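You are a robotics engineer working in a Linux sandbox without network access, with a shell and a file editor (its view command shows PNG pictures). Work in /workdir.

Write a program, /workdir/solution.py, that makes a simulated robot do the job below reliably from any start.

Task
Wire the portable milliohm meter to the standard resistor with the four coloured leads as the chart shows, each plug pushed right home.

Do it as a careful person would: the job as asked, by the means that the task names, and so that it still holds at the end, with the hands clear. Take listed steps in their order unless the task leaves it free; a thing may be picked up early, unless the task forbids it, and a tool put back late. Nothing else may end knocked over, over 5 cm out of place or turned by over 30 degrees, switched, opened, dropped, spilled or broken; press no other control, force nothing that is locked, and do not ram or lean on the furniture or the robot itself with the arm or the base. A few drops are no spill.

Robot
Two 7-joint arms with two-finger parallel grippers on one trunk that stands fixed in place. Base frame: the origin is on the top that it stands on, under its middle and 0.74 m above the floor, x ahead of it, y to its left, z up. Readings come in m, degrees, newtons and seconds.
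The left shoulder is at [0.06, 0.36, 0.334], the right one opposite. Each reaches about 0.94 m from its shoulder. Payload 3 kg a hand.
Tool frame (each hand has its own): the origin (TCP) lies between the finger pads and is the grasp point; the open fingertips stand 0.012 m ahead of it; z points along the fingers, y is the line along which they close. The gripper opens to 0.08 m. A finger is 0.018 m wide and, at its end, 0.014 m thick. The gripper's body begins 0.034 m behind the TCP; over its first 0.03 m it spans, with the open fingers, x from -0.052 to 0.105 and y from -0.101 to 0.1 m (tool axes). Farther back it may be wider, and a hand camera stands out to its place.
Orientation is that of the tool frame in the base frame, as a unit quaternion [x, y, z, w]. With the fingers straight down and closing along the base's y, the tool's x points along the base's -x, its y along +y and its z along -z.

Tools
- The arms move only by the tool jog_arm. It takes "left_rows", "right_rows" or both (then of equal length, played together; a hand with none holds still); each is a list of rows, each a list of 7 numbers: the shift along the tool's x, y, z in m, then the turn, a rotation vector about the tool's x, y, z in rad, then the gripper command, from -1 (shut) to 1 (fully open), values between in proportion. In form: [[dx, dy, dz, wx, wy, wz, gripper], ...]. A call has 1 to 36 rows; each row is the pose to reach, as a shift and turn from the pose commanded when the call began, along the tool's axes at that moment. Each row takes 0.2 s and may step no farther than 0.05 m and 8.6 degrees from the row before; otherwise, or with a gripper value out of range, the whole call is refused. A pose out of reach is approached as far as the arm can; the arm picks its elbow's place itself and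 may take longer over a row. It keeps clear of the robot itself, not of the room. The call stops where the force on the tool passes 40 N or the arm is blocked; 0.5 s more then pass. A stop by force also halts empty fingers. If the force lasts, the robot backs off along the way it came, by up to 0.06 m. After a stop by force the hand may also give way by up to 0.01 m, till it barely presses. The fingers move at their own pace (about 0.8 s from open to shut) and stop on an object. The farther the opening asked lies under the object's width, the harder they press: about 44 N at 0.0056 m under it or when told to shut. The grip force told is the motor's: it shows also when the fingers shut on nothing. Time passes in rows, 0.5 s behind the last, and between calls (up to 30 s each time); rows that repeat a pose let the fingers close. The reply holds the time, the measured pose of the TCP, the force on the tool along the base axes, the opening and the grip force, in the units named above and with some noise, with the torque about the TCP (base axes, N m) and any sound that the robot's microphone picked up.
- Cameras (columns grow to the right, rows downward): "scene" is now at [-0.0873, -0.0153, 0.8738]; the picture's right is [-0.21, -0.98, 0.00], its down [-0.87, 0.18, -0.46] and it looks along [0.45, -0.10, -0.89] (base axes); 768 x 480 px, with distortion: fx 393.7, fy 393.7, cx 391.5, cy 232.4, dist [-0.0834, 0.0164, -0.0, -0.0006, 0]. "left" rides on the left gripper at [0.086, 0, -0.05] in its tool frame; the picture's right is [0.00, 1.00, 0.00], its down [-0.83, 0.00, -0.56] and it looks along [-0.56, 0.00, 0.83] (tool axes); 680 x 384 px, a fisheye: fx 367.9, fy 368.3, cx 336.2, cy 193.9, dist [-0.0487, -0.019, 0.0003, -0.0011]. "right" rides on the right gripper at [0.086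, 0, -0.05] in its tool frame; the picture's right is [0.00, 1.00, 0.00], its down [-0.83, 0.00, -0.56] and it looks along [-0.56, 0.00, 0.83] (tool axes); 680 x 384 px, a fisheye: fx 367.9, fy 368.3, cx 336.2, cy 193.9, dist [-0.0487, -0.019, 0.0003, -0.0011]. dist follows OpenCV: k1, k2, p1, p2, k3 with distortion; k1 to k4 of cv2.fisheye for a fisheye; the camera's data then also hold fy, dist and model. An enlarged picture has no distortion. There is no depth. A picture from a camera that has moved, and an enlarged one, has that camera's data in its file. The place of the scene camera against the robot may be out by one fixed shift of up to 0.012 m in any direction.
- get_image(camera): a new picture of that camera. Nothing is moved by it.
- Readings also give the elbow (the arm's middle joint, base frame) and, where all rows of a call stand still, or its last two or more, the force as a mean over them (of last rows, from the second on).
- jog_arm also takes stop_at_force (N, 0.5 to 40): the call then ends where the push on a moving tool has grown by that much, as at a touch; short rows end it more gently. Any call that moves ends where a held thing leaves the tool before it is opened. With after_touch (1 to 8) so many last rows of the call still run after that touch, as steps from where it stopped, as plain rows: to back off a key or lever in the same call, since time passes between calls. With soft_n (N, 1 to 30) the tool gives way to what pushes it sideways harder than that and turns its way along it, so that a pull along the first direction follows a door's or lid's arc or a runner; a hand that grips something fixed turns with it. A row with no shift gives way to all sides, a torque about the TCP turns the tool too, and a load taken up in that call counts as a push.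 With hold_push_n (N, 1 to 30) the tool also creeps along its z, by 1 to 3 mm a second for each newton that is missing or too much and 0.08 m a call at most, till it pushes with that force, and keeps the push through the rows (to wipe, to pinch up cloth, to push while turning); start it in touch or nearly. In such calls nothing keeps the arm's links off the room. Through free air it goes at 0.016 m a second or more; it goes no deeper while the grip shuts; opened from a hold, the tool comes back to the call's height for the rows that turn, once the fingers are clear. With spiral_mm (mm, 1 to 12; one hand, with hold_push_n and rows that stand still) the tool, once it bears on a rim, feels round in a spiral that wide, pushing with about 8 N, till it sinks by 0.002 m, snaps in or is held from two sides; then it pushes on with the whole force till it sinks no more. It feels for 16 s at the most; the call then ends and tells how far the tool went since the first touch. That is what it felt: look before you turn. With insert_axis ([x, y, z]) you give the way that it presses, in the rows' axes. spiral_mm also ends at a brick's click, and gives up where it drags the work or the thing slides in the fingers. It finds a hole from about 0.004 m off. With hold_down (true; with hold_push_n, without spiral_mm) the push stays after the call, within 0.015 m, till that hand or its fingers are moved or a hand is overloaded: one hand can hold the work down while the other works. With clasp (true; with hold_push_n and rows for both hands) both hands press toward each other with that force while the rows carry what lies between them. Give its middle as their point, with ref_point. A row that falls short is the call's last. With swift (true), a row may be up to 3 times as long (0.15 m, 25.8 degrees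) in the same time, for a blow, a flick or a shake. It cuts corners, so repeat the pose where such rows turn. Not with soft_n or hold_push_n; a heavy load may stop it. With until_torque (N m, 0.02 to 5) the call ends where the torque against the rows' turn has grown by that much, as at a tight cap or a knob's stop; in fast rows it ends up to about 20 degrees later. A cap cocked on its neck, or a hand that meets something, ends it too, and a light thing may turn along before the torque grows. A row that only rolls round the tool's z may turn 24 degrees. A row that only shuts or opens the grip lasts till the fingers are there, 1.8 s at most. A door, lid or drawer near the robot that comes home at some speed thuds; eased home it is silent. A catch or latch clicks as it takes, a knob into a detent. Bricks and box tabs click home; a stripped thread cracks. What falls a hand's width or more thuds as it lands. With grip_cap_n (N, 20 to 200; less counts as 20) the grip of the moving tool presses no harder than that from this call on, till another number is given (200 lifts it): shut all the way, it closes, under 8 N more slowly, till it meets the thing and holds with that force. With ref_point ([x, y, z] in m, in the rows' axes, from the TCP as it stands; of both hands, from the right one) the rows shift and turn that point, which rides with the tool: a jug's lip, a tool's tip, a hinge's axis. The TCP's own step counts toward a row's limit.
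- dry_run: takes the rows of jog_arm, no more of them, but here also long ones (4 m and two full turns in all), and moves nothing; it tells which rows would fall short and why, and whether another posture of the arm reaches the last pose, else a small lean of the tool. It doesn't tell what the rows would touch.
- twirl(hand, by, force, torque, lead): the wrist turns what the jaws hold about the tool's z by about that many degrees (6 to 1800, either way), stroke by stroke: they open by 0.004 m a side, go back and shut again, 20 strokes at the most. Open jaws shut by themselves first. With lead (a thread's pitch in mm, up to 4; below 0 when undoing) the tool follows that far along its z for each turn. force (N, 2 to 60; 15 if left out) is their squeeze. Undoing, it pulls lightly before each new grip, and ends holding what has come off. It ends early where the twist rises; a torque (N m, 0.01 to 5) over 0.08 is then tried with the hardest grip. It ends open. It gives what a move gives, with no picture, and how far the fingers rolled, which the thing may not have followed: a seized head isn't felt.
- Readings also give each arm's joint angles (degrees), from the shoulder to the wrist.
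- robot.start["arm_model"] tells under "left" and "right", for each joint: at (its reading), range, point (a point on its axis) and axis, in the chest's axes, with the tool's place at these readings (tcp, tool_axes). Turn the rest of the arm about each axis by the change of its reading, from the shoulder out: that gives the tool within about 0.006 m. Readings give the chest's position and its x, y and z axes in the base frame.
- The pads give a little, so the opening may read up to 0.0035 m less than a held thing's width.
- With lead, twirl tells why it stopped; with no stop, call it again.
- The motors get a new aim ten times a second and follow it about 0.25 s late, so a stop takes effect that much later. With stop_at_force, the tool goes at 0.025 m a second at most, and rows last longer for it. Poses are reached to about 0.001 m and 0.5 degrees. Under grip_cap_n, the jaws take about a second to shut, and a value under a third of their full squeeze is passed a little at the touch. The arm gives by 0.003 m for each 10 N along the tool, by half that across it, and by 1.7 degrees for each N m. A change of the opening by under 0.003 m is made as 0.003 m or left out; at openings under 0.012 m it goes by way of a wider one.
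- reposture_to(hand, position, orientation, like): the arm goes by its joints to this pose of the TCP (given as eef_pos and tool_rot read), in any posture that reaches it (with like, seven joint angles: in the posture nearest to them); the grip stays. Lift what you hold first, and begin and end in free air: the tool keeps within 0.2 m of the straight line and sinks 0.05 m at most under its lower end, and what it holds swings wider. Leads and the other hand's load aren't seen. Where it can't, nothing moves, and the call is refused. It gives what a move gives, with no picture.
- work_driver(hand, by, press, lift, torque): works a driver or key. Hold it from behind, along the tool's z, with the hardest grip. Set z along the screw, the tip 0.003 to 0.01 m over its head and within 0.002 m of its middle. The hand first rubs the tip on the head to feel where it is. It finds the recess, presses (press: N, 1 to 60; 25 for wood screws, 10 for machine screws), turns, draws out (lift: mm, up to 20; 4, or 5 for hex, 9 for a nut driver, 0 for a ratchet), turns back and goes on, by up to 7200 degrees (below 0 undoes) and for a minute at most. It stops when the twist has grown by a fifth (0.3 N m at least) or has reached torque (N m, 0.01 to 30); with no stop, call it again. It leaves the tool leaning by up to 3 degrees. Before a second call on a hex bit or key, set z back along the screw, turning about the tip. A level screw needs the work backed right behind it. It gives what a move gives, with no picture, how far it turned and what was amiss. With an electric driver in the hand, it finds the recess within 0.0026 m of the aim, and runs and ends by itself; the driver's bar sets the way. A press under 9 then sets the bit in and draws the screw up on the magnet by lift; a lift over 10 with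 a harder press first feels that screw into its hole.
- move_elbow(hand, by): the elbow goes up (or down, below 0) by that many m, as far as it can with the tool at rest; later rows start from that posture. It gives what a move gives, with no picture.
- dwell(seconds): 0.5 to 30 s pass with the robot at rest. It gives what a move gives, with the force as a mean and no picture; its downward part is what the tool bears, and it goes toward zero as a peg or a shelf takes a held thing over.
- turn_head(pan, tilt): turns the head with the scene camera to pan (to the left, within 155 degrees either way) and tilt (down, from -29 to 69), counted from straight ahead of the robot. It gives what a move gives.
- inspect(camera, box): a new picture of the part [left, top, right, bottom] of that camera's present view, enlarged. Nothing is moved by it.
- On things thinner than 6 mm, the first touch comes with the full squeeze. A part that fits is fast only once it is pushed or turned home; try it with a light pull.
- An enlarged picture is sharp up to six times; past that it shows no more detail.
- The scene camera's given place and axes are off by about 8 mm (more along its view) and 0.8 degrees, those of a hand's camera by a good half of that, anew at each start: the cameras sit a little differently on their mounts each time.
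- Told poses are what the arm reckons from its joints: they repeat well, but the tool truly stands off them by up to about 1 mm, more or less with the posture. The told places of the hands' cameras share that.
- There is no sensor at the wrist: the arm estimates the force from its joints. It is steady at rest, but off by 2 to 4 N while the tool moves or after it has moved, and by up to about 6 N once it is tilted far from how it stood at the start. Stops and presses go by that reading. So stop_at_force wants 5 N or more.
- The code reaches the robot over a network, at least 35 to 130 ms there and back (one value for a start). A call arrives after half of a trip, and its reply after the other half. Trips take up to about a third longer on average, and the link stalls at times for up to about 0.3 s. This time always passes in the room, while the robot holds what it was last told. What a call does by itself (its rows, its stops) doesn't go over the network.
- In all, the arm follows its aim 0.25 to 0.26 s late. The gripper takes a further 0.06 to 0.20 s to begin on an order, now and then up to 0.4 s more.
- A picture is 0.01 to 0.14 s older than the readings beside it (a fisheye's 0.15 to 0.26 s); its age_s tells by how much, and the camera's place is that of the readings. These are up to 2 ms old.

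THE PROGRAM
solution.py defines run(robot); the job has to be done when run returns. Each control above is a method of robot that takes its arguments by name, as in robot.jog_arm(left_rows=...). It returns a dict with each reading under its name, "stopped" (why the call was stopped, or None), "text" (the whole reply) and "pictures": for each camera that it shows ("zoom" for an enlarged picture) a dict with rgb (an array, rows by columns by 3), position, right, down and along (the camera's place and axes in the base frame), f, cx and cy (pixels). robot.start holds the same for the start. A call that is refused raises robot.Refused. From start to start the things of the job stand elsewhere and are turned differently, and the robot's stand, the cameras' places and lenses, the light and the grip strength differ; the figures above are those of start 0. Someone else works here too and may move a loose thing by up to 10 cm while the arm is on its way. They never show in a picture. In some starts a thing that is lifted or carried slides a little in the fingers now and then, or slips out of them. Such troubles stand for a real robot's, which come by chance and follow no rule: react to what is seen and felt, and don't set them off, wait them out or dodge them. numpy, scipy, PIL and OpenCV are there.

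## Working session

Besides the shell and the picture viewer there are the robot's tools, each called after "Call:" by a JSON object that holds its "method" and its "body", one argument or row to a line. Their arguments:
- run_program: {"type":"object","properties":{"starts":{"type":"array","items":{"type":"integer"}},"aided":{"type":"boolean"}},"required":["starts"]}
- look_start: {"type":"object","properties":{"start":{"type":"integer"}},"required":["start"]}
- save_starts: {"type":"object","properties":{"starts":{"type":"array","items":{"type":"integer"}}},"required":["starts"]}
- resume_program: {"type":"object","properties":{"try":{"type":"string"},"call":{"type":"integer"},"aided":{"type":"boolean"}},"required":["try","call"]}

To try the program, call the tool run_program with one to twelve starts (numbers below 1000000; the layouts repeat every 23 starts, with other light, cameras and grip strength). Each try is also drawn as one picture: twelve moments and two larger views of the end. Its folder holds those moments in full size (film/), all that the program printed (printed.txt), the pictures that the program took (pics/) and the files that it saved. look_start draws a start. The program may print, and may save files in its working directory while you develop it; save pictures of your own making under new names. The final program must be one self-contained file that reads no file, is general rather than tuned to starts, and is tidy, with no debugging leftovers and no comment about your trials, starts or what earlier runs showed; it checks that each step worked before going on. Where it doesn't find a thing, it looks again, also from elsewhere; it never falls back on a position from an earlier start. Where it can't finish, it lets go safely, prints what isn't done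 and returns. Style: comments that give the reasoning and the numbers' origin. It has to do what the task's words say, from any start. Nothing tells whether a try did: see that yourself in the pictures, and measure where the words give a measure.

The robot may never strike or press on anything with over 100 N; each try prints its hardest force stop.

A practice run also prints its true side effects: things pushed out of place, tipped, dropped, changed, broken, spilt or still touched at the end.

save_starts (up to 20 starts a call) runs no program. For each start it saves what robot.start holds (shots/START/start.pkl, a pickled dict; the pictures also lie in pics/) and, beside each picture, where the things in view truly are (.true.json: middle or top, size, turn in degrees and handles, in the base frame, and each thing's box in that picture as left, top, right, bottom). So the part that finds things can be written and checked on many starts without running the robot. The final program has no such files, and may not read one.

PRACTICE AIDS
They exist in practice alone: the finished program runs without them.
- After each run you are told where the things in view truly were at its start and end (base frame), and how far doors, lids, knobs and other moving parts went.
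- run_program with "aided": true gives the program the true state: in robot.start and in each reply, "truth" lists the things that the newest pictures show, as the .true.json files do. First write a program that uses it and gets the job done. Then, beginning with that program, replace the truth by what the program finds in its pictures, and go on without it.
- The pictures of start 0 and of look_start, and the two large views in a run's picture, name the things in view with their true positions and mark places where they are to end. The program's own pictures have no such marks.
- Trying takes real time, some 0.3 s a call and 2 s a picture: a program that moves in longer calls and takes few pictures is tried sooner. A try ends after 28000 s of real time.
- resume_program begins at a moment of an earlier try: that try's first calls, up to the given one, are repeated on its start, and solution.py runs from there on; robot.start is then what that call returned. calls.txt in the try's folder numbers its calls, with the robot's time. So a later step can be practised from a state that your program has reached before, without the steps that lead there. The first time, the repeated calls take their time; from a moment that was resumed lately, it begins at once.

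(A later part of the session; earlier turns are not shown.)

```bash
cd /workdir && cat src/30_plugs.py
```

```text
# ---------------------------------------------------------------------------- plugs

# A plug (m): a square body with rounded edges, the pin ahead of it, a boot and the cord behind.
BODY_HALF_LENGTH = 0.015
BODY_HALF_WIDTH = 0.006
BODY_ROUNDING = 0.002
PIN_LENGTH = 0.016
PIN_RADIUS = 0.002
PIN_REACH = BODY_HALF_LENGTH + PIN_LENGTH
BOOT_RADII = (0.0031, 0.0046)
# Where its outline is checked, from the body's middle: along the boot, the body and the pin.
STATIONS = np.concatenate([np.linspace(-0.024, -0.018, 4), np.linspace(-0.012, 0.012, 11),
                           np.linspace(0.019, 0.029, 8)])


def likeness(rgb, colour):
    """From 0 to 1, how much pixels look like a lead of that colour.

    Each ramp lies between the lead's own values and those of its nearest look-alike: yellow for
    red, the wooden board for yellow, the shaded blue bench for green and black.
    """
    red, green, blue = np.moveaxis(rgb, -1, 0)
    top = np.maximum(np.maximum(red, green), blue) + 3.0
    if colour == "red":
        return ramp((red - np.maximum(green, blue)) / top, 0.25, 0.45)
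    if colour == "yellow":
        return ramp((np.minimum(red, green) - blue) / top, 0.30, 0.43)
    if colour == "green":
        return ramp((green - np.maximum(red, blue)) / top, 0.10, 0.26)
    tint = (top - 3.0 - np.minimum(np.minimum(red, green), blue)) / top
    return ramp(tint, 0.42, 0.26) * ramp(top, 140.0, 105.0) * (top > 3.0)


def colour_map(view, colour):
    if colour not in view.colours:
        view.colours[colour] = likeness(cv2.GaussianBlur(view.rgb, (0, 0), 0.6), colour).astype(np.float32)
    return view.colours[colour]


class Plug:
    """A plug's pose: the middle of its body, and axes (toward the pin, sideways, upward)."""

    # What the opening reads with this alone between the fingers; the pads give a little.
    PINCHED = (0.0098, 0.0125)

    def __init__(self, colour, middle, axes, score=0.0):
        self.colour, self.middle, self.axes, self.score = colour, np.asarray(middle, float), axes, score
        self.axis = axes[:, 0]
        self.tip = self.middle + PIN_REACH * self.axis

    def out_of(self, origin, axes):
        """This plug, given in a frame with that origin and those axes, in the frame round it."""
        return Plug(self.colour, origin + axes @ self.middle, axes @ self.axes, self.score)

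    def into(self, origin, axes):
        return self.out_of(-origin @ axes, axes.T)


class Cord(Plug):
    """A straight piece of cord, given as a plug that would lie in its place."""

    PINCHED = (0.001, 0.005)


def level_axes(axis):
    """Axes with the first along axis and the second level."""
    side = unit(np.cross(UP, axis) + [0.0, 1e-9, 0.0])
    return np.column_stack([axis, side, np.cross(axis, side)])


def stencil(along, across):
    return np.array(list(itertools.product(along, across))) / 1000.0


# Where a plug's colour has to be, and where not, in mm along and across it from the body's middle.
BODY_MARKS = stencil((-13, -9, -4, 0, 4, 9, 13), (-4, 0, 4))
BOOT_MARKS = stencil((-18, -20, -22, -25, -28), (0,))
FLANK_MARKS = stencil((-12, -6, 0, 6, 12), (-11, -8.5, 8.5, 11))
NECK_MARKS = stencil((-20, -24), (-9, -6, 6, 9))
FRONT_MARKS = stencil((19, 22, 26), (-4, 0, 4))
CORD_MARKS = stencil(range(-15, 16, 3), (0,))


def shares(view, colour, middles, axes, *stencils):
    """For each stencil, laid on these middles and directions: how much of it shows that colour."""
    frames = np.stack([axes, unit(np.cross(axes, middles - view.origin))], 1)
    return [view.sample(middles[:, None] + marks @ frames, colour_map(view, colour)).mean(1) for marks in stencils]


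def plug_score(view, colour, middles, axes):
    """From 0 to 1, how well plugs with these middles and directions match the picture."""
    body, boot, flank, neck, front = shares(view, colour, middles, axes,
                                            BODY_MARKS, BOOT_MARKS, FLANK_MARKS, NECK_MARKS, FRONT_MARKS)
    return body ** 2 * (0.3 + 0.7 * boot) * (1.0 - flank) * (1.0 - 0.6 * neck) * (1.0 - 0.7 * front)


def distinct(found):
    """The likely ones among finds, best first and each once. A cord across a plug halves its score."""
    plugs = []
    for plug in sorted(found, key=lambda plug: -plug.score):
        if plug.score > 0.3 and all(np.linalg.norm(plug.middle - other.middle) > 0.011 for other in plugs):
            plugs.append(plug)
    return plugs


def spot_plugs(view, colour, middle, half, height=BODY_HALF_WIDTH):
    """Plug-shaped blobs within a level window, best first, placed as if they lay at that height."""
    step = 0.0015
    grid = level_grid(middle, half, step, height)
    mask = (view.sample(grid, colour_map(view, colour)) > 0.5).astype(np.uint8)
    depth = cv2.GaussianBlur(cv2.distanceTransform(mask, cv2.DIST_L2, 5), (0, 0), 1.0) * step
    # A cord is 2 mm deep, a plug's body 6 mm, and more where it lies nearer to the camera.
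    cores = (depth > 0.0037) & (depth < 0.014) & (depth == cv2.dilate(depth, np.ones((11, 11))))
    seeds = []
    for seed in grid[cores].astype(float):
        if all(np.linalg.norm(seed - other) > 0.007 for other in seeds):
            seeds.append(seed)
    tries = np.array(list(itertools.product(np.arange(0, 360, 10), np.arange(-12, 13, 3) / 1000.0)))
    axes = heading(tries[:, 0])
    found = []
    for seed in seeds:
        middles = seed + axes * tries[:, 1:]
        scores = plug_score(view, colour, middles, axes)
        best = scores.argmax()
        found.append(Plug(colour, middles[best], level_axes(axes[best]), float(scores[best])))
    return distinct(found)


def outline(plug, view):
    """The sides of boot, body and pin, and the body's front, as that view shows them. Each entry is
    a point from the body's middle and its outward direction."""
    sight = unit(plug.middle - view.origin)
    across = unit(np.cross(plug.axis, sight))
    ahead, toward = np.cross(sight, across), np.cross(plug.axis, across)
    inner = BODY_HALF_WIDTH - BODY_ROUNDING
    half_width = inner * np.abs(across @ plug.axes).sum() + BODY_ROUNDING
    widths = np.interp(STATIONS, (-0.025, -0.015, -0.014, 0.015, 0.016),
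                       (*BOOT_RADII, half_width, half_width, PIN_RADIUS))
    sides = [(station * plug.axis + width * normal, normal)
             for normal in (across, -across) for station, width in zip(STATIONS, widths)]
    edge = ((BODY_HALF_LENGTH - BODY_ROUNDING) * plug.axis + inner * np.sign(ahead @ toward) * toward
            + BODY_ROUNDING * ahead)
    front = [(edge + offset * across, ahead) for offset in np.linspace(-0.0036, 0.0036, 7)]
    return np.array(sides), np.array(front)


def edge_contrast(view, colour, points, normals, bare=False):
    """Up to 1, how well an outline (the last axis but one) follows an edge. Half of it is for any
    crisp step, half for the lead's colour ending there. On bare metal that colour counts against
    it, since a cord is just as thick as the pin."""
    steps = normals[..., None, :] * np.linspace(0.00025, 0.0014, 4)[:, None]
    inside, outside = (points[..., None, :] + way * steps for way in (-1, 1))
    within, without = (view.sample(side, colour_map(view, colour)).mean(-1) for side in (inside, outside))
    crisp = np.linalg.norm(view.sample(inside[..., 0, :]) - view.sample(outside[..., 0, :]), axis=-1)
    return 0.5 * (np.where(bare, -0.5 * within, within - without) + crisp / (crisp + 20.0)).mean(-1)


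def fit_plug(view, plug, normal, reach, turn):
    """Slides (within reach) and turns (within turn, degrees) the plug in the plane square to
    normal until its outline fits the view. Its score is then the contrast of that outline."""
    across = np.cross(normal, plug.axis)
    on_pin = np.tile(STATIONS > BODY_HALF_LENGTH, 2)
    middle, axes = plug.middle, plug.axes
    for span, angle in ((reach, turn), (reach / 5, turn / 5)):
        sides, front = outline(Plug(plug.colour, middle, axes), view)
        turns = Rotation.from_rotvec(np.radians(np.linspace(-angle, angle, 21))[:, None] * normal).as_matrix()
        shifts = np.linspace(-span, span, 21)[:, None] * across
        points, normals = np.einsum("tij,pkj->ktpi", turns, sides)
        contrast = edge_contrast(view, plug.colour, middle + shifts[:, None, None] + points, normals, on_pin)
        shift, turned = np.unravel_index(contrast.argmax(), contrast.shape)
        middle, axes = middle + shifts[shift], turns[turned] @ axes
        points, normals = np.einsum("ij,pkj->kpi", turns[turned], front)
        slides = np.linspace(-span, span, 41)[:, None] * axes[:, 0]
        ending = edge_contrast(view, plug.colour, middle + slides[:, None] + points, normals)
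        if ending.max() > 0.25:
            middle = middle + slides[ending.argmax()]
    return Plug(plug.colour, middle, axes, float(contrast.max()))


def locate_plugs(views, colour, middle, half):
    """The plugs that two or more views agree on, best first. Where the lines of sight meet tells a
    plug's height, and rules out look-alikes on the floor or on the hand itself."""
    plugs = []
    heights = np.arange(-0.004, PANEL_HEIGHT + 0.02, 0.002)[:, None]
    for view in views:
        for blob in spot_plugs(view, colour, middle, half):
            sight = blob.middle - view.origin
            middles = view.origin + sight * (heights - view.origin[2]) / sight[2]
            scores = np.sort([plug_score(other, colour, middles, np.broadcast_to(blob.axis, middles.shape))
                              for other in views], 0)
            total = scores.sum(0)
            weights = np.maximum(total - 0.9 * total.max(), 0.0) + 1e-9
            agreement = float(np.sqrt(scores[-2:, total.argmax()].prod()))
            plugs.append(Plug(colour, np.average(middles, 0, weights), blob.axes, agreement))
    return distinct(plugs)


def locate_cords(views, colour, middle, half):
    """Straight pieces of a cord, about 3 cm apart, that most of the views show lying on the bench top."""
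    # A cord is only three pixels wide and takes on the bench's colour, unless the picture is sharpened.
    views = [View({**view.picture, "rgb": np.clip(1.5 * view.rgb - 0.5 * cv2.blur(view.rgb, (7, 7)), 1, 255)}, view.mount)
             for view in views]
    grid = level_grid(middle, half, 0.0015, PIN_RADIUS)
    seen = cv2.GaussianBlur(np.median([view.sample(grid, colour_map(view, colour)) for view in views], 0), (0, 0), 1.0)
    axes = heading(np.arange(0.0, 180.0, 6.0))
    cords = []
    for seed in grid[(seen > 0.3) & (seen < 0.97) & (seen == cv2.dilate(seen, np.ones((21, 21))))]:
        line, flank = np.median([shares(view, colour, np.broadcast_to(seed, axes.shape), axes, CORD_MARKS, FLANK_MARKS)
                                 for view in views], 0)
        scores = line - 4.0 * flank
        cords.append(Cord(colour, (*seed[:2], BODY_HALF_WIDTH), level_axes(axes[scores.argmax()]), float(scores.max())))
    return distinct(cords)
```

```bash
cd /workdir && cat src/40_arms.py src/50_bench.py src/55_grasps.py
```

```text
# ---------------------------------------------------------------------------- arms

# A hand's pose is (x, y, z, yaw, tilt): the TCP, the direction toward which the hand leans, and
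# by how many degrees. The fingers always close along a level line. With a tilt above 0 the
# camera is on the upper side.
DOWN = np.diag([-1.0, 1.0, -1.0])
CAMERA_PLACE = np.array([0.086, 0.0, -0.05])
CAMERA_SIGHT = unit([-0.56, 0.0, 0.83])
CAMERA_DOWN_TILT = 34.0
FULL_OPENING = 0.08
# A little under the limits of a row, since the commanded pose is known only as it is measured.
ROW_STEP = 0.045
ROW_TURN = 8.0
# 22 rows turn by under 180 degrees, where a rotation vector is still unambiguous.
CALL_ROWS = 22
# Wrist to shoulder (m): the elbow meets its stops at 0.21 and 0.72.
LEAST_STRETCH, EASY_STRETCH, MOST_STRETCH = 0.222, 0.29, 0.69


def block(xs, ys, zs):
    """Points at most 15 mm apart that fill a box."""
    ticks = [np.linspace(low, high, 2 + int((high - low) / 0.015)) for low, high in (xs, ys, zs)]
    return np.array(list(itertools.product(*ticks)))


# The hand's bulk in the tool frame: the fingers opened for a plug, the gripper's body, the box
# behind it, the camera and the wrist.
HULL = np.concatenate([
    block((-0.008, 0.008), (-0.026, 0.026), (-0.034, 0.011)),
    block((-0.022, 0.022), (-0.101, 0.101), (-0.107, -0.035)),
    block((-0.052, -0.022), (-0.030, 0.030), (-0.082, -0.046)),
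    block((0.022, 0.0965), (-0.025, 0.025), (-0.083, -0.0503)),
    block((-0.050, 0.050), (-0.050, 0.050), (-0.140, -0.110)),
    block((-0.070, 0.070), (-0.060, 0.060), (-0.260, -0.140))])


def tool_axes(pose):
    return Rotation.from_euler("ZY", pose[3:], degrees=True).as_matrix() @ DOWN


def pose_with(local, place, yaw, tilt):
    """The hand pose that puts the tool-frame point local at place."""
    pose = np.array([0.0, 0.0, 0.0, yaw, tilt])
    pose[:3] = place - tool_axes(pose) @ local
    return pose


def viewpoint(target, distance, yaw, tilt):
    """The hand pose whose camera looks at target from that distance."""
    return pose_with(CAMERA_PLACE + distance * CAMERA_SIGHT, np.asarray(target), yaw, tilt)


def shifted(pose, shift):
    return pose + np.append(shift, (0.0, 0.0))


class Setback(Exception):
    """A step did not work; the caller may put things right and try again."""


class Arm:
    """One arm with its gripper and camera. Both arms share one dict of the latest readings."""

    def __init__(self, robot, readings, side):
        self.robot, self.readings, self.side = robot, readings, side
        self.sign = 1.0 if side == "left" else -1.0
        chest = np.array(readings["chest position"])
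        bases = {hand: chest + robot.start["arm_model"][hand]["point"][0] for hand in ("left", "right")}
        self.base = bases[side]
        # What of the robot stands on the bench: the arms' feet and the head's mast, with their radii.
        self.columns = [(bases["left"], 0.09), (bases["right"], 0.09), (chest, 0.05)]
        self.mount = np.zeros(6)
        self.opening = FULL_OPENING
        self.lens = robot.start["pictures"][side]
        self.heard_snap = False

    def reading(self, name):
        return np.array(self.readings[f"{self.side}_{name}"], float)

    def pose(self):
        """The measured pose. The last joint tells which whole turn its yaw is in."""
        place = self.reading("eef_pos")
        axes = Rotation.from_quat(self.reading("tool_rot")).as_matrix()
        yaw = wrap(yaw_of(axes[:, 1]) - 90.0,
                   yaw_of(place - self.base) + self.sign * self.reading("joint angles")[6])
        return np.array([*place, yaw, np.degrees(np.arctan2(-axes[:, 2] @ heading(yaw), -axes[2, 2]))])

    def is_at(self, goal):
        miss = self.pose() - goal
        return np.linalg.norm(miss[:3]) < 0.008 and np.abs(wrap(miss[3:])).max() < 3.0

    def easy_yaw(self, place, yaw):
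        """That direction, in the whole turn nearest the middle of the last joint's range (-45)."""
        return wrap(yaw, yaw_of(place - self.base) - 45.0 * self.sign)

    def stretch(self, pose):
        """How far the wrist is from the shoulder in that pose, with the elbow up. The lengths
        are the arm model's: TCP to last joint, its offset from the wrist, and the upper arm."""
        fingers = tool_axes(pose)[:, 2]
        joint = pose[:3] - 0.207 * fingers - self.base
        to_elbow = 0.32 * UP - joint
        return np.linalg.norm(joint + 0.088 * unit(to_elbow - (to_elbow @ fingers) * fingers))

    def is_cramped(self, pose):
        """Whether the hand would meet one of the columns. From 0.2 m up, the shoulders jut out."""
        points = pose[:3] + HULL @ tool_axes(pose).T
        return any(np.any(np.hypot(*(points - place).T[:2]) < radius + 0.05 * (points[:, 2] > 0.2))
                   for place, radius in self.columns)

    def can_take(self, pose):
        return LEAST_STRETCH < self.stretch(pose) < MOST_STRETCH and not self.is_cramped(pose)

    def roomy(self, pose):
        """That pose, moved until the elbow is well off its stop and the hand clear of the robot."""
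        while self.stretch(pose) < EASY_STRETCH:
            pose = shifted(pose, 0.01 * heading(yaw_of(pose[:3] - self.base)))
        while self.is_cramped(pose):
            pose = shifted(pose, (0.01, 0.0, 0.0))
        return pose

    def path(self, goals, step=ROW_STEP, turn=ROW_TURN):
        poses = [self.pose()]
        for goal in goals:
            change = goal - poses[-1]
            count = max(1.0, np.linalg.norm(change[:3]) / step, np.linalg.norm(change[3:]) / turn)
            poses += list(np.linspace(poses[-1], goal, int(np.ceil(count)) + 1)[1:])
        return poses[1:]

    def rows(self, poses):
        place = self.reading("eef_pos")
        axes = Rotation.from_quat(self.reading("tool_rot")).as_matrix()
        return [np.concatenate([(pose[:3] - place) @ axes,
                                Rotation.from_matrix(axes.T @ tool_axes(pose)).as_rotvec()])
                for pose in poses]

    def arguments(self, rows):
        grip = 2.0 * self.opening / FULL_OPENING - 1.0
        return {f"{self.side}_rows": [[*map(float, row), grip] for row in rows]}

    def jog(self, rows, **options):
        reply = self.robot.jog_arm(**self.arguments(rows), **options)
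        self.readings.update(reply)
        self.heard_snap |= "snap" in reply["text"]
        return reply

    def reaches(self, *goals):
        poses = self.path(goals, 4 * ROW_STEP, 4 * ROW_TURN)
        return "every row is in reach" in self.robot.dry_run(**self.arguments(self.rows(poses)))["text"]

    def move(self, *goals, step=ROW_STEP):
        """Goes through free air by way of the goals, and checks that it has arrived."""
        poses = self.path(goals, step)
        for part in np.array_split(poses, -(-len(poses) // CALL_ROWS)):
            if np.linalg.norm(self.rows(part[:1])[0] / ([0.05] * 3 + [0.15] * 3), np.inf) > 1.0:
                break
            stopped = self.jog(self.rows(part))["stopped"]
            if stopped:
                raise Setback(f"the {self.side} arm {stopped}")
        if not self.is_at(goals[-1]):
            raise Setback(f"the {self.side} arm fell short of its goal")

    def swing(self, goal):
        """Takes the empty hand to a high pose by its joints. Over many rows the elbow wanders;
        this puts it back on top."""
        bearing = yaw_of(goal[:3] - 0.207 * tool_axes(goal)[:, 2] - self.base)
        posture = [-self.sign * bearing, 0.0, 0.0, 135.0, 0.0, 80.0, self.sign * (goal[3] - bearing)]
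        try:
            self.readings.update(self.robot.reposture_to(
                hand=self.side, position=goal[:3].tolist(), like=[float(angle) for angle in posture],
                orientation=Rotation.from_matrix(tool_axes(goal)).as_quat().tolist()))
        except self.robot.Refused:
            pass
        if not self.is_at(goal):
            self.move(goal)

    def feel(self, goal, force, step=0.005):
        """Goes slowly toward goal; tells whether it touched something on the way."""
        return bool(self.jog(self.rows(self.path([goal], step)), stop_at_force=force)["stopped"])

    def grip(self, opening):
        """Opens or shuts the fingers where they are; gives the opening that they reach."""
        self.opening = opening
        self.jog(np.zeros((2, 6)))
        return float(self.reading("width"))

    def look(self, points=None, margin=0.0):
        """A picture from the hand's camera; enlarged, if points (with a margin in m) are given."""
        if points is None:
            return View(self.robot.get_image(camera=self.side)["pictures"][self.side], self.mount)
        axes = Rotation.from_quat(self.reading("tool_rot")).as_matrix()
        along = axes @ CAMERA_SIGHT
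        wide = View({**self.lens, "position": self.reading("eef_pos") + axes @ CAMERA_PLACE,
                     "right": axes[:, 1], "down": np.cross(along, axes[:, 1]), "along": along}, self.mount)
        return View(enlarge(self.robot, self.side, wide, points, margin), self.mount)


def enlarge(robot, camera, wide, points, margin):
    """The enlarged picture of that part of the wide view which holds the points and a margin."""
    corners = margin * np.concatenate([wide.axes.T[:2], -wide.axes.T[:2]])
    pixels = wide.project(np.reshape(points, (-1, 1, 3)) + corners).reshape(-1, 2)
    low = np.clip(pixels.min(0), 0, wide.size - 40)
    high = np.clip(pixels.max(0), low + 40, wide.size)
    return robot.inspect(camera=camera, box=[int(v) for v in (*low, *high)])["pictures"]["zoom"]


# ---------------------------------------------------------------------------- bench

# The rest of the kit in the frame of the meter as it was laid out: the board under it, and the
# chart that leans back from the board's far edge.
BOARD_MIDDLE, BOARD_HALF = (0.055, -0.090), (0.160, 0.220)
CHART_MIDDLE, CHART_HALF, CHART_HEIGHT = (0.320, -0.020), (0.097, 0.240), 0.265
SEATED_TOP = PANEL_HEIGHT + 0.042
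# With the TCP this high, a held plug passes over the arches of the cords that are plugged in.
TRAVEL_HEIGHT = 0.21


class Bench:
    """What stands where on the bench, and which sockets have their plugs."""

    def __init__(self, panels):
        self.panels = dict(panels)
        self.kit = panels["meter"]
        self.seated = set()

    def socket(self, name):
        return on_panel(self.panels[SOCKETS[name][0]], SOCKETS[name][2])

    def middle(self):
        return np.mean([self.socket(name) for name in SOCKETS], 0)

    def free(self, names):
        return [name for name in names if name not in self.seated]

    def follow(self, view, panel):
        """Takes over a panel's new pose, if the view shows its free sockets more than 2.5 mm off."""
        names = self.free(name for name in SOCKETS if SOCKETS[name][0] == panel)
        if not names:
            return

        def shift(pose):
            return max(np.linalg.norm(on_panel(pose, SOCKETS[name][2]) - self.socket(name)) for name in names)

        before = self.panels[panel]
        collars = [collar for collar in find_collars(view, before, (0.15, 0.19)) if is_bare(view, collar[0])]
        pose = min(panel_poses(collars, names, before[2]), key=shift, default=before)
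        if shift(pose) > 0.0025:
            self.panels[panel] = pose

    def sockets_seen(self, view, middle, reach):
        """The sockets round middle that the view shows in their places, each with how far off it seems."""
        return {name: place - self.socket(name) for place, _ in find_collars(view, middle, (reach, reach))
                for name in SOCKETS if np.linalg.norm(place - self.socket(name)) < 0.008}

    def bare_sockets(self, view, panel):
        return {name for name, offset in self.sockets_seen(view, self.panels[panel], 0.1).items()
                if is_bare(view, self.socket(name) + offset)}

    def beside_board(self, sign, distance):
        """The y of a line that far from the board's left (sign 1) or right edge; 0 gives its middle."""
        return on_panel(self.kit, BOARD_MIDDLE)[1] + sign * (BOARD_HALF[1] + distance)

    def height(self, points, margin=0.0, loose=()):
        """The top of whatever stands within margin of these points; loose are plugs lying about."""
        def local(pose):
            return (points[..., :2] - pose[:2]) @ turn2d(pose[2])

        def within(flat, half):
            return np.all(np.abs(flat) < np.add(half, margin), -1)

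        on_chart = local(self.kit) - CHART_MIDDLE
        slope = ramp(on_chart[..., 0] + margin, -CHART_HALF[0], CHART_HALF[0] - 0.01)
        tops = [BOARD_HEIGHT * within(local(self.kit) - BOARD_MIDDLE, BOARD_HALF),
                CHART_HEIGHT * slope * within(on_chart, CHART_HALF)]
        tops += [PANEL_HEIGHT * within(local(pose), PANEL_HALF[name]) for name, pose in self.panels.items()]
        tops += [SEATED_TOP * within(points[..., :2] - self.socket(name)[:2], BODY_HALF_WIDTH)
                 for name in self.seated]
        tops += [(plug.middle[2] + BODY_HALF_WIDTH)
                 * within(local([*plug.middle[:2], yaw_of(plug.axis)]), (BODY_HALF_LENGTH, BODY_HALF_WIDTH))
                 for plug in loose]
        return np.max(tops, 0)

    def clearance(self, pose, margin, loose=()):
        """How far the hand could sink from that pose."""
        points = pose[:3] + HULL @ tool_axes(pose).T
        return float(np.min(points[:, 2] - self.height(points, margin, loose)))

    def aloft(self, arm, pose):
        """The pose over this one in which the hand is free to travel."""
        pose = arm.roomy(shifted(pose, max(TRAVEL_HEIGHT - pose[2], 0.0) * UP))
        return shifted(pose, max(0.03 - self.clearance(pose, 0.02), 0.0) * UP)

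    def travel(self, arm, *goals):
        """Lifts the hand and takes it over the goals in turn."""
        poses = [arm.pose(), *arm.path(goals, 3 * ROW_STEP, 3 * ROW_TURN)]
        arm.move(*[self.aloft(arm, pose) for pose in poses])


# ---------------------------------------------------------------------------- grasps

# A plug lying flat is taken near its rear, with the hand leaning over its cord. It then points
# 40 degrees off the fingers, and stands upright once the hand leans that much the other way. With
# more tilt the gripper would meet the bench, with much less its camera would later meet the panel.
BEST_TILT, LEAST_TILT = 50.0, 43.0
GRASP_BACK = 0.011
GRASP_OPENING = 0.024
# Closing fingers turn a plug into line; from further askew, they also squeeze it toward their tips.
MOST_SKEW = 12.0
# Where the pads bear on a held plug (tool frame); it turns about this point when it slips.
PAD_CONTACT = np.array([-0.004, 0.0, 0.007])


class Grasp:
    """A way for an arm to take a lying plug: with that tilt, and turned by that much from leaning
    over the cord. Those that do not fit a socket serve to move the plug to a better place."""

    def __init__(self, arm, turn=0.0, tilt=BEST_TILT):
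        self.arm, self.turn, self.tilt = arm, turn, tilt
        self.skew = wrap(2.0 * turn) / 2.0
        self.fits_socket = abs(turn) <= MOST_SKEW and tilt >= LEAST_TILT
        self.opening = GRASP_OPENING + 0.0006 * max(abs(self.skew) - MOST_SKEW, 0.0)

    def pose(self, plug):
        place = plug.middle - GRASP_BACK * self.fits_socket * plug.axis
        # The fingers' lowest corner (12 mm ahead of the TCP, 9 mm aside) stays 1 mm off the top.
        place[2] += heading(self.tilt) @ (0.012, 0.009, 0.0) + 0.001 - BODY_HALF_WIDTH
        return np.array([*place, self.arm.easy_yaw(place, yaw_of(-plug.axis) + self.turn), self.tilt])

    def is_open(self, bench, plug, margin, loose=()):
        """Whether the hand can come down on the plug in this way."""
        pose = self.pose(plug)
        return (self.arm.can_take(shifted(pose, 0.04 * UP))
                and bench.clearance(pose, margin + (self.opening - GRASP_OPENING) / 2, loose) > 0.001)

    def cost(self, plug):
        """Lowest for a straight grasp that fits a socket, well within the arm's reach."""
        stretch = self.arm.stretch(shifted(self.pose(plug), 0.04 * UP))
        detour = (BEST_TILT - self.tilt) / 5 if self.fits_socket else 3.5 + self.tilt / 50 + abs(wrap(self.turn)) / 360
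        return detour + abs(self.skew) / 10 + 30 * max(0.26 - stretch, 0.0) + 10 * max(stretch - 0.5, 0.0)

    def holding(self, colour):
        """The plug in the tool frame, as it lies in the fingers once they have turned it into line."""
        lying = Plug(colour, np.zeros(3), np.eye(3))
        pose = self.pose(lying)
        pose[3] -= self.skew
        return lying.into(pose[:3], tool_axes(pose))


def all_grasps(arms):
    return [Grasp(arm, flip + skew, tilt) for arm, flip, skew, tilt in itertools.product(
        arms, (0.0, 180.0), (0.0, -MOST_SKEW, MOST_SKEW, -25.0, 25.0, -40.0, 40.0), (BEST_TILT, LEAST_TILT, 25.0, 0.0))]


def pitch_of(held):
    """The angle between a held plug and the fingers."""
    return float(np.degrees(np.arctan2(held.axis[0], held.axis[2])))


def turned_in_hand(held, angle):
    turn = Rotation.from_euler("y", angle, degrees=True).as_matrix()
    return held.out_of(PAD_CONTACT - turn @ PAD_CONTACT, turn)
```

```bash
cd /workdir && sed -n 1,250p src/60_job.py
```

```text
# ---------------------------------------------------------------------------- the job

# The hand works from behind a socket, so the resistor's front row (yellow, green) comes first.
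ORDER = ("yellow", "green", "black", "red")
MOST_SETBACKS = 8
# Where the pin is tried, from the aim: a socket draws it in from about 1 mm off.
HOPS = 0.0013 * np.array([(0, 0, 0), (0, 1, 0), (0, -1, 0), (-1, 0, 0), (1, 0, 0)])
# A plug takes up to about 25 N.
PUSH_FORCE = 30.0


class Job:
    def __init__(self, robot):
        readings = dict(robot.start)
        self.arms = [Arm(robot, readings, side) for side in ("left", "right")]
        self.troubles = (Setback, robot.Refused)
        self.bench = None
        self.sides = {}
        self.surveys = {}
        self.failed_grasps = []
        self.in_hand = None
        self.setbacks = dict.fromkeys(ORDER, 0)

    def other(self, arm):
        return self.arms[arm is self.arms[0]]

    def nearest_arm(self, place):
        return self.arms[int(place[1] < self.bench.beside_board(0, 0.0))]

    def rest(self, arm):
        """Takes an arm out to its own side, where it leaves the other the whole board."""
        pose = np.array([*(arm.base + 0.36 * heading(arm.sign * 65.0)), arm.sign * 65.0, 20.0])
        if not arm.is_at(pose):
            arm.swing(pose)

    # ------------------------------------------------------------------------ the kit

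    def prepare(self):
        for arm in self.arms:
            # The hands start as low as the chart's top, and a swing may dip by 5 cm.
            arm.move(shifted(arm.pose(), max(0.35 - arm.pose()[2], 0.0) * UP))
            self.rest(arm)
        found = [self.calibrate(arm) for arm in self.arms]
        self.bench = Bench({name: (found[0][name] + found[1][name]) / 2 for name in PANEL_HALF})

    def find_kit(self, arm):
        """Searches the part of the bench that both arms reach."""
        for x, y in ((0.32, -0.10), (0.28, -0.22), (0.36, 0.05), (0.45, -0.10), (0.30, 0.20)):
            arm.swing(viewpoint([x, y, PANEL_HEIGHT], 0.33, 0.0, CAMERA_DOWN_TILT))
            view = arm.look()
            collars = find_collars(view, (x, y), (0.18, 0.36))
            panels = {name: find_panel(view, collars, name) for name in PANEL_HALF}
            if all(pose is not None for pose in panels.values()):
                return view, Bench(panels)
        raise Setback("the meter and the resistor were not found")

    def calibrate(self, arm):
        """Finds the error of an arm's camera, and gives the panels' poses as that arm sees them."""
        view, bench = self.find_kit(arm)
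        middle = bench.middle()
        views = [view]
        for pose in (viewpoint(middle, 0.24, -90.0 * arm.sign, 10.0),
                     viewpoint(middle, 0.20, -180.0 * arm.sign, 0.0),
                     np.array([*(middle + (0.06, 0.0, 0.13)), -180.0 * arm.sign, -39.0])):
            if arm.reaches(arm.roomy(pose)):
                arm.move(arm.roomy(pose))
                views.append(arm.look())
        bench.travel(arm, shifted(arm.pose(), 0.12 * UP))
        self.rest(arm)
        sightings = []
        for view in views:
            pairs = [(name, view.project(place)) for place, _ in find_collars(view, middle, (0.09, 0.22))
                     for name in SOCKETS if np.linalg.norm(place - bench.socket(name)) < 0.021]
            if pairs:
                sightings.append((view.picture, *zip(*pairs)))
        arm.mount, panels = calibrate(sightings, bench.panels)
        #@ print("CAL", arm.mount, panels, [len(s[1]) for s in sightings])
        return panels

    def check_kit(self, arm, wanted):
        """Looks the panels over for one that has moved and for plugs that have come out. Gives those
        of the wanted sockets that a cord lies on: one that only arches over shows in a single view."""
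        self.rest(self.other(arm))
        arm.opening = FULL_OPENING
        covered = set(wanted)
        for yaw, tilt in ((0.0, 44.0), (-40.0 * arm.sign, 12.0)):
            arm.swing(arm.roomy(viewpoint(self.bench.middle(), 0.33, yaw, tilt)))
            for panel, pose in self.bench.panels.items():
                view = arm.look(on_panel(pose, (0.0, 0.0)), 0.17)
                self.bench.follow(view, panel)
                bare = self.bench.bare_sockets(view, panel)
                #@ print("MOVED" if np.any(self.bench.panels[panel] != pose) else "OUT" if bare & self.bench.seated else "BARE", sorted(bare), self.bench.panels[panel])
                self.bench.seated -= bare
                covered -= bare
            if not covered:
                break
        return covered

    def sweep(self, name, attempt):
        """Rakes the cords off a socket with shut fingers, if it can over the panel's front edge.
        A cord under a plug would keep it from going home."""
        socket = self.bench.socket(name)
        front = self.bench.panels[SOCKETS[name][0]][2] + 180.0
        arm = self.nearest_arm(socket)
        strokes = []
        for way in front + np.array([0.0, 180.0, 90.0, -90.0]):
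            # The gripper's length lies along the stroke, so that it passes between the plugs.
            yaw = min((arm.easy_yaw(socket, way + turn) for turn in (-90.0, 90.0)),
                      key=lambda yaw: abs(yaw + 45.0 * arm.sign))
            stroke = [np.array([*(socket + travel * heading(way) + 0.013 * UP), yaw, 0.0])
                      for travel in (-0.032, 0.01, 0.05)]
            if all(arm.can_take(pose) and self.bench.clearance(pose, 0.0) > 0.0 for pose in stroke):
                strokes.append(stroke)
        if not strokes:
            return
        start, _, end = strokes[attempt % len(strokes)]
        #@ print("SWEEP", name, len(strokes), start, end)
        self.rest(self.other(arm))
        arm.opening = 0.0
        self.bench.travel(arm, start)
        arm.move(shifted(start, 0.045 * UP))
        arm.feel(start, 6.0)
        arm.feel(shifted(end, (arm.pose()[2] - start[2]) * UP), 10.0)
        self.bench.travel(arm, shifted(arm.pose(), 0.2 * UP))

    # ------------------------------------------------------------------------ taking up a plug

    def survey(self, sign, x):
        """Three views of the bench to the left of the board (sign 1), to its right, or of the kit (0)."""
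        arm = self.arms[sign < 0]
        middle = np.array([x, self.bench.beside_board(sign, 0.2), 0.0])
        self.rest(self.other(arm))
        arm.opening = FULL_OPENING
        poses = [arm.roomy(viewpoint(middle + shift, 0.42, 0.0, tilt))
                 for shift, tilt in (((0.05, 0.0, 0.0), 52.0), ((0.0, 0.07, 0.0), 42.0), ((0.0, -0.07, 0.0), 42.0))]
        arm.swing(poses[0])
        views = []
        for pose in poses:
            arm.move(pose)
            views.append(arm.look())
        self.surveys[sign] = views
        return views, middle

    def is_loose(self, plug):
        """Tells a loose plug from one in its socket, and from marks on the panels' walls. One that
        lies on a known top is set to that top's height, which is surer than the measured one."""
        lying = self.bench.height(plug.middle) + BODY_HALF_WIDTH
        if abs(plug.middle[2] - lying) < 0.0105:
            plug.middle[2] = lying
        return plug.middle[2] >= lying and all(np.linalg.norm((plug.middle - self.bench.socket(name))[:2]) > 0.025
                                               for name in self.bench.seated)

    def grasp_options(self, targets, loose):
        """The ways to take one of these plugs or cords, as (cost, target, grasp), best first."""
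        options = []
        for target, grasp in itertools.product(targets, all_grasps(self.arms)):
            is_cord = isinstance(target, Cord)
            if is_cord and (grasp.tilt or grasp.skew):
                continue
            if grasp.is_open(self.bench, target, 0.003, [plug for plug in loose if plug is not target]):
                failures = sum(2 + 2 * (grasp.tilt == tried.tilt) for place, tried in self.failed_grasps
                               if np.linalg.norm(place - target.middle) < 0.02)
                # The hand turns inward with a plug, which winds the inner one's cord round the fingers.
                inner = not is_cord and any(grasp.arm.sign * (other.middle - target.middle) @ target.axes[:, 1] < 0
                                            for other in loose if other.colour == target.colour)
                across = grasp.arm is not self.nearest_arm(target.middle)
                options.append((grasp.cost(target) + 8 * (1 - target.score) + failures + inner + 4.5 * across
                                + 11 * is_cord, target, grasp))
        return sorted(options, key=lambda option: option[0])

    def approach(self, colour):
        """Searches the bench for a lead's loose end and brings a hand over it, or failing that over its cord."""
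        areas = sorted(itertools.product((1, -1, 0), (0.31, 0.42, 0.22)),
                       key=lambda area: (area[1] != 0.31, area[0] != self.sides.get(colour)))
        options = []
        for sign, x in areas:
            views, middle = self.survey(sign, x)
            loose = [plug for any_colour in CHART for plug in locate_plugs(views, any_colour, middle, (0.28, 0.33))
                     if self.is_loose(plug)]
            self.sides.update({plug.colour: sign for plug in loose if plug.score > 0.6})
            targets = [plug for plug in loose if plug.colour == colour]
            #@ print("SURVEY", sign, x, [(p.colour, p.middle.round(3).tolist(), round(yaw_of(-p.axis)), round(p.score, 2)) for p in loose])
            cords = locate_cords(views, colour, middle, (0.28, 0.33))
            options = sorted(options + self.grasp_options(targets + cords, loose), key=lambda option: option[0])
            if any(plug.score > 0.6 for plug in targets) and options:
                break
        for _, target, grasp in options[:8]:
            arm, pose = grasp.arm, grasp.pose(target)
            #@ print("OPTION" if grasp.fits_socket else "TOW", type(target).__name__, round(_, 1), target.middle.round(3), arm.side, grasp.turn, grasp.tilt)
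            self.rest(self.other(arm))
            arm.opening = grasp.opening + 0.006
            self.bench.travel(arm, pose)
            if arm.reaches(shifted(pose, 0.04 * UP), pose):
                arm.move(shifted(pose, 0.04 * UP))
                return target, grasp
        raise Setback(f"the {colour} lead could not be reached")

    def look_closely(self, arm, plug):
        view = arm.look(plug.middle, 0.05)
        for near in spot_plugs(view, plug.colour, plug.middle, (0.04, 0.04), plug.middle[2]):
            if np.linalg.norm(near.middle - plug.middle) < 0.015 and near.axis @ plug.axis > 0.9:
                return fit_plug(view, near, UP, 0.005, 12.0)
        raise Setback(f"the {plug.colour} plug is not where it was seen")

    def take(self, target, grasp):
        arm = grasp.arm
        self.failed_grasps.append((target.middle, grasp))
        pose = grasp.pose(target if isinstance(target, Cord) else self.look_closely(arm, target))
        arm.opening = grasp.opening
        arm.move(shifted(pose, 0.018 * UP))
        arm.feel(pose, 8.0)
        # Fingers that stand on a cord stop 3 mm short, and still take the plug.
        if arm.pose()[2] > pose[2] + (0.0035 if grasp.fits_socket else 0.007):
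            raise Setback(f"something is in the way at the {target.colour} lead")
        if not target.PINCHED[0] < arm.grip(0.0) < target.PINCHED[1]:
            arm.grip(GRASP_OPENING)
            raise Setback(f"the fingers did not close on the {target.colour} lead alone")
        self.failed_grasps.pop()
        self.in_hand = target, grasp

    def parking_places(self, target):
        """Where the held end of a lead could lie in the open, its cord running straight toward its
        socket. Places that a hand can take it from and that are free of other leads come first."""
        sockets = CHART[target.colour]
        seated = self.bench.seated.intersection(sockets)
        anchor = min((self.bench.socket(name) * (1, 1, 0) for name in seated or sockets),
                     key=lambda socket: np.linalg.norm(socket - target.middle))
        # A cord is 0.49 m long. Of a piece of it, only as much is known to be free as lay stretched out.
        reach = np.linalg.norm(target.middle - anchor) + 0.06 if seated and isinstance(target, Cord) else 0.36
        places = [Plug(target.colour, anchor + min(distance, reach) * heading(sign * bearing) + BODY_HALF_WIDTH * UP,
                       level_axes(heading(sign * bearing)))
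                  for bearing, distance, sign in itertools.product((70.0, 85.0, 55.0, 100.0), (0.32, 0.28, 0.36), (1, -1))]

        def drawback(place):
            arm = self.nearest_arm(place.middle)
            patch = level_grid(place.middle, (0.04, 0.03), 0.002, PIN_RADIUS, yaw_of(place.axis))
            clutter = sum(view.sample(patch, colour_map(view, colour)).mean()
                          for view in self.surveys.get(arm.sign, ()) for colour in CHART if colour != target.colour)
            return not Grasp(arm).is_open(self.bench, place, 0.02), round(clutter / 0.05)

        return sorted(places, key=drawback)

    def lay_down(self):
        target, grasp = self.in_hand
        arm = grasp.arm
        straight = Grasp(arm, grasp.turn - grasp.skew, grasp.tilt)
        self.rest(self.other(arm))
        for place in self.parking_places(target):
```

```bash
cd /workdir && sed -n 250,470p src/60_job.py
```

```text
        for place in self.parking_places(target):
            pose = shifted(straight.pose(place), 0.003 * UP)
            if straight.is_open(self.bench, place, 0.01):
                self.bench.travel(arm, pose)
                if arm.reaches(pose):
                    arm.move(shifted(pose, 0.02 * UP))
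                    arm.feel(pose, 6.0)
                    break
        self.let_go(arm)

    def let_go(self, arm):
        """Opens the fingers, draws them back along their length, and lifts the hand."""
        self.in_hand = None
        arm.grip(0.022)
        pose = arm.pose()
        back = shifted(pose, -0.04 * tool_axes(pose)[:, 2])
        arm.move(back, self.bench.aloft(arm, shifted(back, 0.15 * UP)))

    def pick(self, colour):
        """Takes a plug so that it fits a socket; one that lies badly for that is moved first."""
        for _ in range(4):
            target, grasp = self.approach(colour)
            self.take(target, grasp)
            if grasp.fits_socket:
                return grasp.arm, grasp.holding(colour)
            self.lay_down()
        raise Setback(f"the {colour} plug does not come to lie where it can be taken")

    # ------------------------------------------------------------------------ plugging in

    def way_to(self, arm, name, twin, end):
        """The poses by way of which a plug is carried, so that its cord falls where it does no harm."""
        socket, other = self.bench.socket(name), self.bench.socket(twin)
        yaw = arm.easy_yaw(socket, 180.0)
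        if twin in self.bench.seated:
            # High behind the first plug, the cord comes off the panels and cannot wind round the
            # fingers. Coming down in front of the board then leaves the slack there.
            front = self.bench.kit[0] - 0.14
            return [np.array([other[0] + 0.05, other[1], 0.39, yaw, -40.0]),
                    np.array([front, 0.75 * other[1] + 0.25 * socket[1], 0.35, yaw, -40.0]),
                    np.array([front, 0.3 * other[1] + 0.7 * socket[1], TRAVEL_HEIGHT, yaw, -40.0]), end]
        # The first plug draws the second away from the arm's foot, into the open beside the board.
        y = self.bench.beside_board(self.nearest_arm(socket).sign, 0.2)
        return [np.array([0.53, y, 0.34, 0.4 * yaw, 0.0]),
                np.array([socket[0] + 0.08, 0.7 * y + 0.3 * socket[1], TRAVEL_HEIGHT, 0.9 * yaw, -40.0])]

    def watch_post(self, watcher, target, twin):
        """From where the idle hand sees a plug at target from the side, against the plain bench and
        not in line with its twin."""
        backdrop = self.bench.beside_board(-watcher.sign, 0.24)
        tilt = 90.0 + CAMERA_DOWN_TILT - np.degrees(np.arctan2(target[2], abs(backdrop - target[1])))
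        for slant, distance in sorted(itertools.product((0, 10, 20, 30), (0.30, 0.38, 0.46)),
                                      key=lambda pair: pair[0] + 150 * pair[1]):
            pose = viewpoint(target, distance, watcher.sign * (90.0 - slant), tilt)
            if (watcher.stretch(pose) > 0.27 and not watcher.is_cramped(pose) and self.bench.clearance(pose, 0.02) > 0.03
                    and abs((twin - target) @ tool_axes(pose)[:, 1]) > 0.02):
                break
        return pose

    def take_aim(self, arm, held, name):
        """Measures how the plug now sits in the fingers, and where its socket is. Gives both, or
        None if either is hidden. Each camera is trusted across its line of sight only."""
        pose = arm.pose()
        axes = tool_axes(pose)
        watcher = self.other(arm)
        socket = self.bench.socket(name)
        own = self.bench.sockets_seen(arm.look(socket, 0.035), socket, 0.03)
        view = watcher.look(socket + [(0.0, 0.05, 0.0), (0.0, -0.05, 0.0), (0.05, 0.0, 0.0)], 0.025)
        across = self.bench.sockets_seen(view, socket, 0.13)
        guess = turned_in_hand(held, 5.0).out_of(pose[:3], axes)
        view = watcher.look(guess.middle, 0.04)
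        if across:
            # The watcher sees the plug as far off as it sees the nearest socket.
            view.origin -= across[min(across, key=lambda other: np.linalg.norm(self.bench.socket(other) - socket))]
        seen = fit_plug(view, guess, axes[:, 1], 0.008, 25.0).into(pose[:3], axes)
        #@ print("SEEN %.0f s%.0f" % (pitch_of(seen), seen.score * 100), (seen.middle[::2] * 1000).round(1), "own", [(v * 1000).round(1)[:2] for n, v in own.items()], "acr", len(across))
        # A free outline scores 0.45 to 0.6.
        if seen.score < 0.41 or name not in {**own, **across}:
            return None
        return seen, socket + (own.get(name, np.zeros(3)) @ axes[:, 1]) * axes[:, 1]

    def enter(self, arm, held, name, shown):
        """Sets the pin into the socket's mouth. Gives the hand's pose with the plug right home."""
        yaw = arm.easy_yaw(shown[:3], self.bench.panels[SOCKETS[name][0]][2] + 180.0)
        for hop in HOPS:
            arm.move(shown)
            aim = self.take_aim(arm, held, name)
            if aim is None:
                # A turn to and fro swings the cord out of the line of sight.
                self.bench.travel(arm, shown + (-0.03, 0.0, 0.12, -30.0 * arm.sign, 0.0), shown)
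                arm.move(shifted(shown, (0.0, 0.015, 0.0)))
                aim = self.take_aim(arm, held, name)
            if aim is None:
                raise Setback(f"the {held.colour} plug or socket {name} cannot be seen")
            held, socket = aim
            # Past 51 degrees the hand's camera would meet the panel; a socket rights a plug by 6 more.
            if not 22.0 < pitch_of(held) < 57.0:
                raise Setback(f"the {held.colour} plug has turned too far in the fingers")
            home = pose_with(held.tip, socket + hop - (PIN_LENGTH + 0.0004) * UP, yaw, -min(pitch_of(held), 51.0))
            arm.move(shifted(home, 0.05 * UP), shifted(home, 0.021 * UP), step=0.012)
            arm.heard_snap = False
            #@ arm.look(socket + 0.012 * UP, 0.018); self.other(arm).look(socket + 0.02 * UP, 0.035)
            # On the rim the pin stops 16 mm short of home, in the mouth 10 mm.
            arm.feel(shifted(home, 0.009 * UP), 6.0, 0.0015)
            #@ print("LEFT", ((arm.pose() - home)[:3] * 1000).round(1))
            if arm.pose()[2] < home[2] + 0.013:
                return home
        raise Setback(f"the {held.colour} plug did not find socket {name}")

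    def press(self, arm):
        """Pushes straight down until the hand sinks no more, then takes most of the load off."""
        downward = (-UP @ tool_axes(arm.pose())).tolist()
        for _ in range(4):
            before = arm.pose()[2]
            arm.jog(np.zeros((6, 6)), hold_push_n=PUSH_FORCE, insert_axis=downward)
            if before - arm.pose()[2] < 0.0004:
                break
        # Leaning as it does, the arm gives by about 0.2 mm for each newton.
        arm.jog(arm.rows([shifted(arm.pose(), 0.00021 * max(arm.reading("contact_force")[2] - 3.0, 0.0) * UP)]))

    def push_home(self, arm, name, home):
        if not arm.feel(shifted(home, -0.003 * UP), 12.0, 0.002) and not arm.heard_snap:
            raise Setback(f"the plug gave way in the fingers at socket {name}")
        self.press(arm)
        for _ in range(2):
            if not arm.heard_snap:
                # Let go, the plug rights itself in the socket; a new grip then pushes it straight.
                arm.grip(0.02)
                #@ print("NO SNAP", ((arm.pose() - home)[:3] * 1000).round(1))
                arm.move(pose_with(Grasp(arm).holding(None).tip, self.bench.socket(name) - 0.013 * UP, home[3], -40.0),
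                         step=0.003)
                arm.grip(0.0)
                self.press(arm)
        if not arm.heard_snap:
            raise Setback(f"the plug does not go home in socket {name}")

    def connect(self, colour):
        """Puts one more plug of that lead into its socket."""
        arm = self.arms[self.sides.get(colour, 1) < 0]
        for attempt in range(3):
            covered = self.check_kit(arm, self.bench.free(CHART[colour]))
            if not covered:
                break
            self.sweep(covered.pop(), attempt)
        arm, held = self.pick(colour)
        name, twin = sorted(CHART[colour], key=lambda name: (
            name in self.bench.seated, abs(self.bench.socket(name)[1] - arm.pose()[1])))
        watcher = self.other(arm)
        stage = self.bench.socket(name) + 0.085 * UP
        #@ print("=====", colour, name, arm.side)
        post = self.watch_post(watcher, stage, self.bench.socket(twin))
        shown = pose_with(held.middle, stage, arm.easy_yaw(stage, post[3] + 90.0 * watcher.sign), -pitch_of(held))
        self.bench.travel(arm, *self.way_to(arm, name, twin, shown))
        arm.move(shown)
        watcher.opening = FULL_OPENING
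        watcher.swing(watcher.roomy(shifted(post, 0.08 * UP)))
        watcher.move(post)
        self.push_home(arm, name, self.enter(arm, held, name, shown))
        #@ print("HOME z", arm.pose()[2])
        self.bench.seated.add(name)
        self.let_go(arm)
        #@ watcher.look(stage - 0.065 * UP, 0.04)
        self.bench.travel(watcher, shifted(post, 0.08 * UP))

    # ------------------------------------------------------------------------ seeing it through

    def attempt(self, step, *arguments):
        """Runs a step and tells whether it worked."""
        try:
            step(*arguments)
        except self.troubles as trouble:
            print(f"Setback: {trouble}")
            return False
        return True

    def lift(self, arm):
        arm.move(shifted(arm.pose(), 0.025 * UP), step=0.005)
        self.bench.travel(arm, shifted(arm.pose(), max(0.28 - arm.pose()[2], 0.0) * UP))

    def clear_hands(self):
        """After a setback: lifts both hands, and lays down what one of them still holds."""
        for arm in self.arms:
            if arm.reading("width") < Cord.PINCHED[0]:
                arm.opening = GRASP_OPENING
            self.attempt(self.lift, arm)
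        if self.in_hand:
            arm = self.in_hand[1].arm
            if arm.opening == 0.0 and not self.attempt(self.lay_down):
                self.attempt(self.let_go, arm)
            self.in_hand = None

    def unfinished(self):
        return [colour for colour in ORDER if self.bench is None or self.bench.free(CHART[colour])]

    def wire(self):
        while True:
            colours = [colour for colour in self.unfinished() if self.setbacks[colour] < MOST_SETBACKS]
            if not colours:
                return
            if not self.attempt(self.connect, colours[0]):
                self.setbacks[colours[0]] += 1
                self.clear_hands()
            if not self.unfinished():
                self.attempt(self.check_kit, self.arms[0], ())


def run(robot):
    job = Job(robot)
    if job.attempt(job.prepare) or job.attempt(job.prepare):
        job.wire()
    for arm in job.arms:
        job.attempt(job.rest, arm)
    for colour in job.unfinished():
        print("Not done: the {} lead does not join {} and {}.".format(colour, *CHART[colour]))
```

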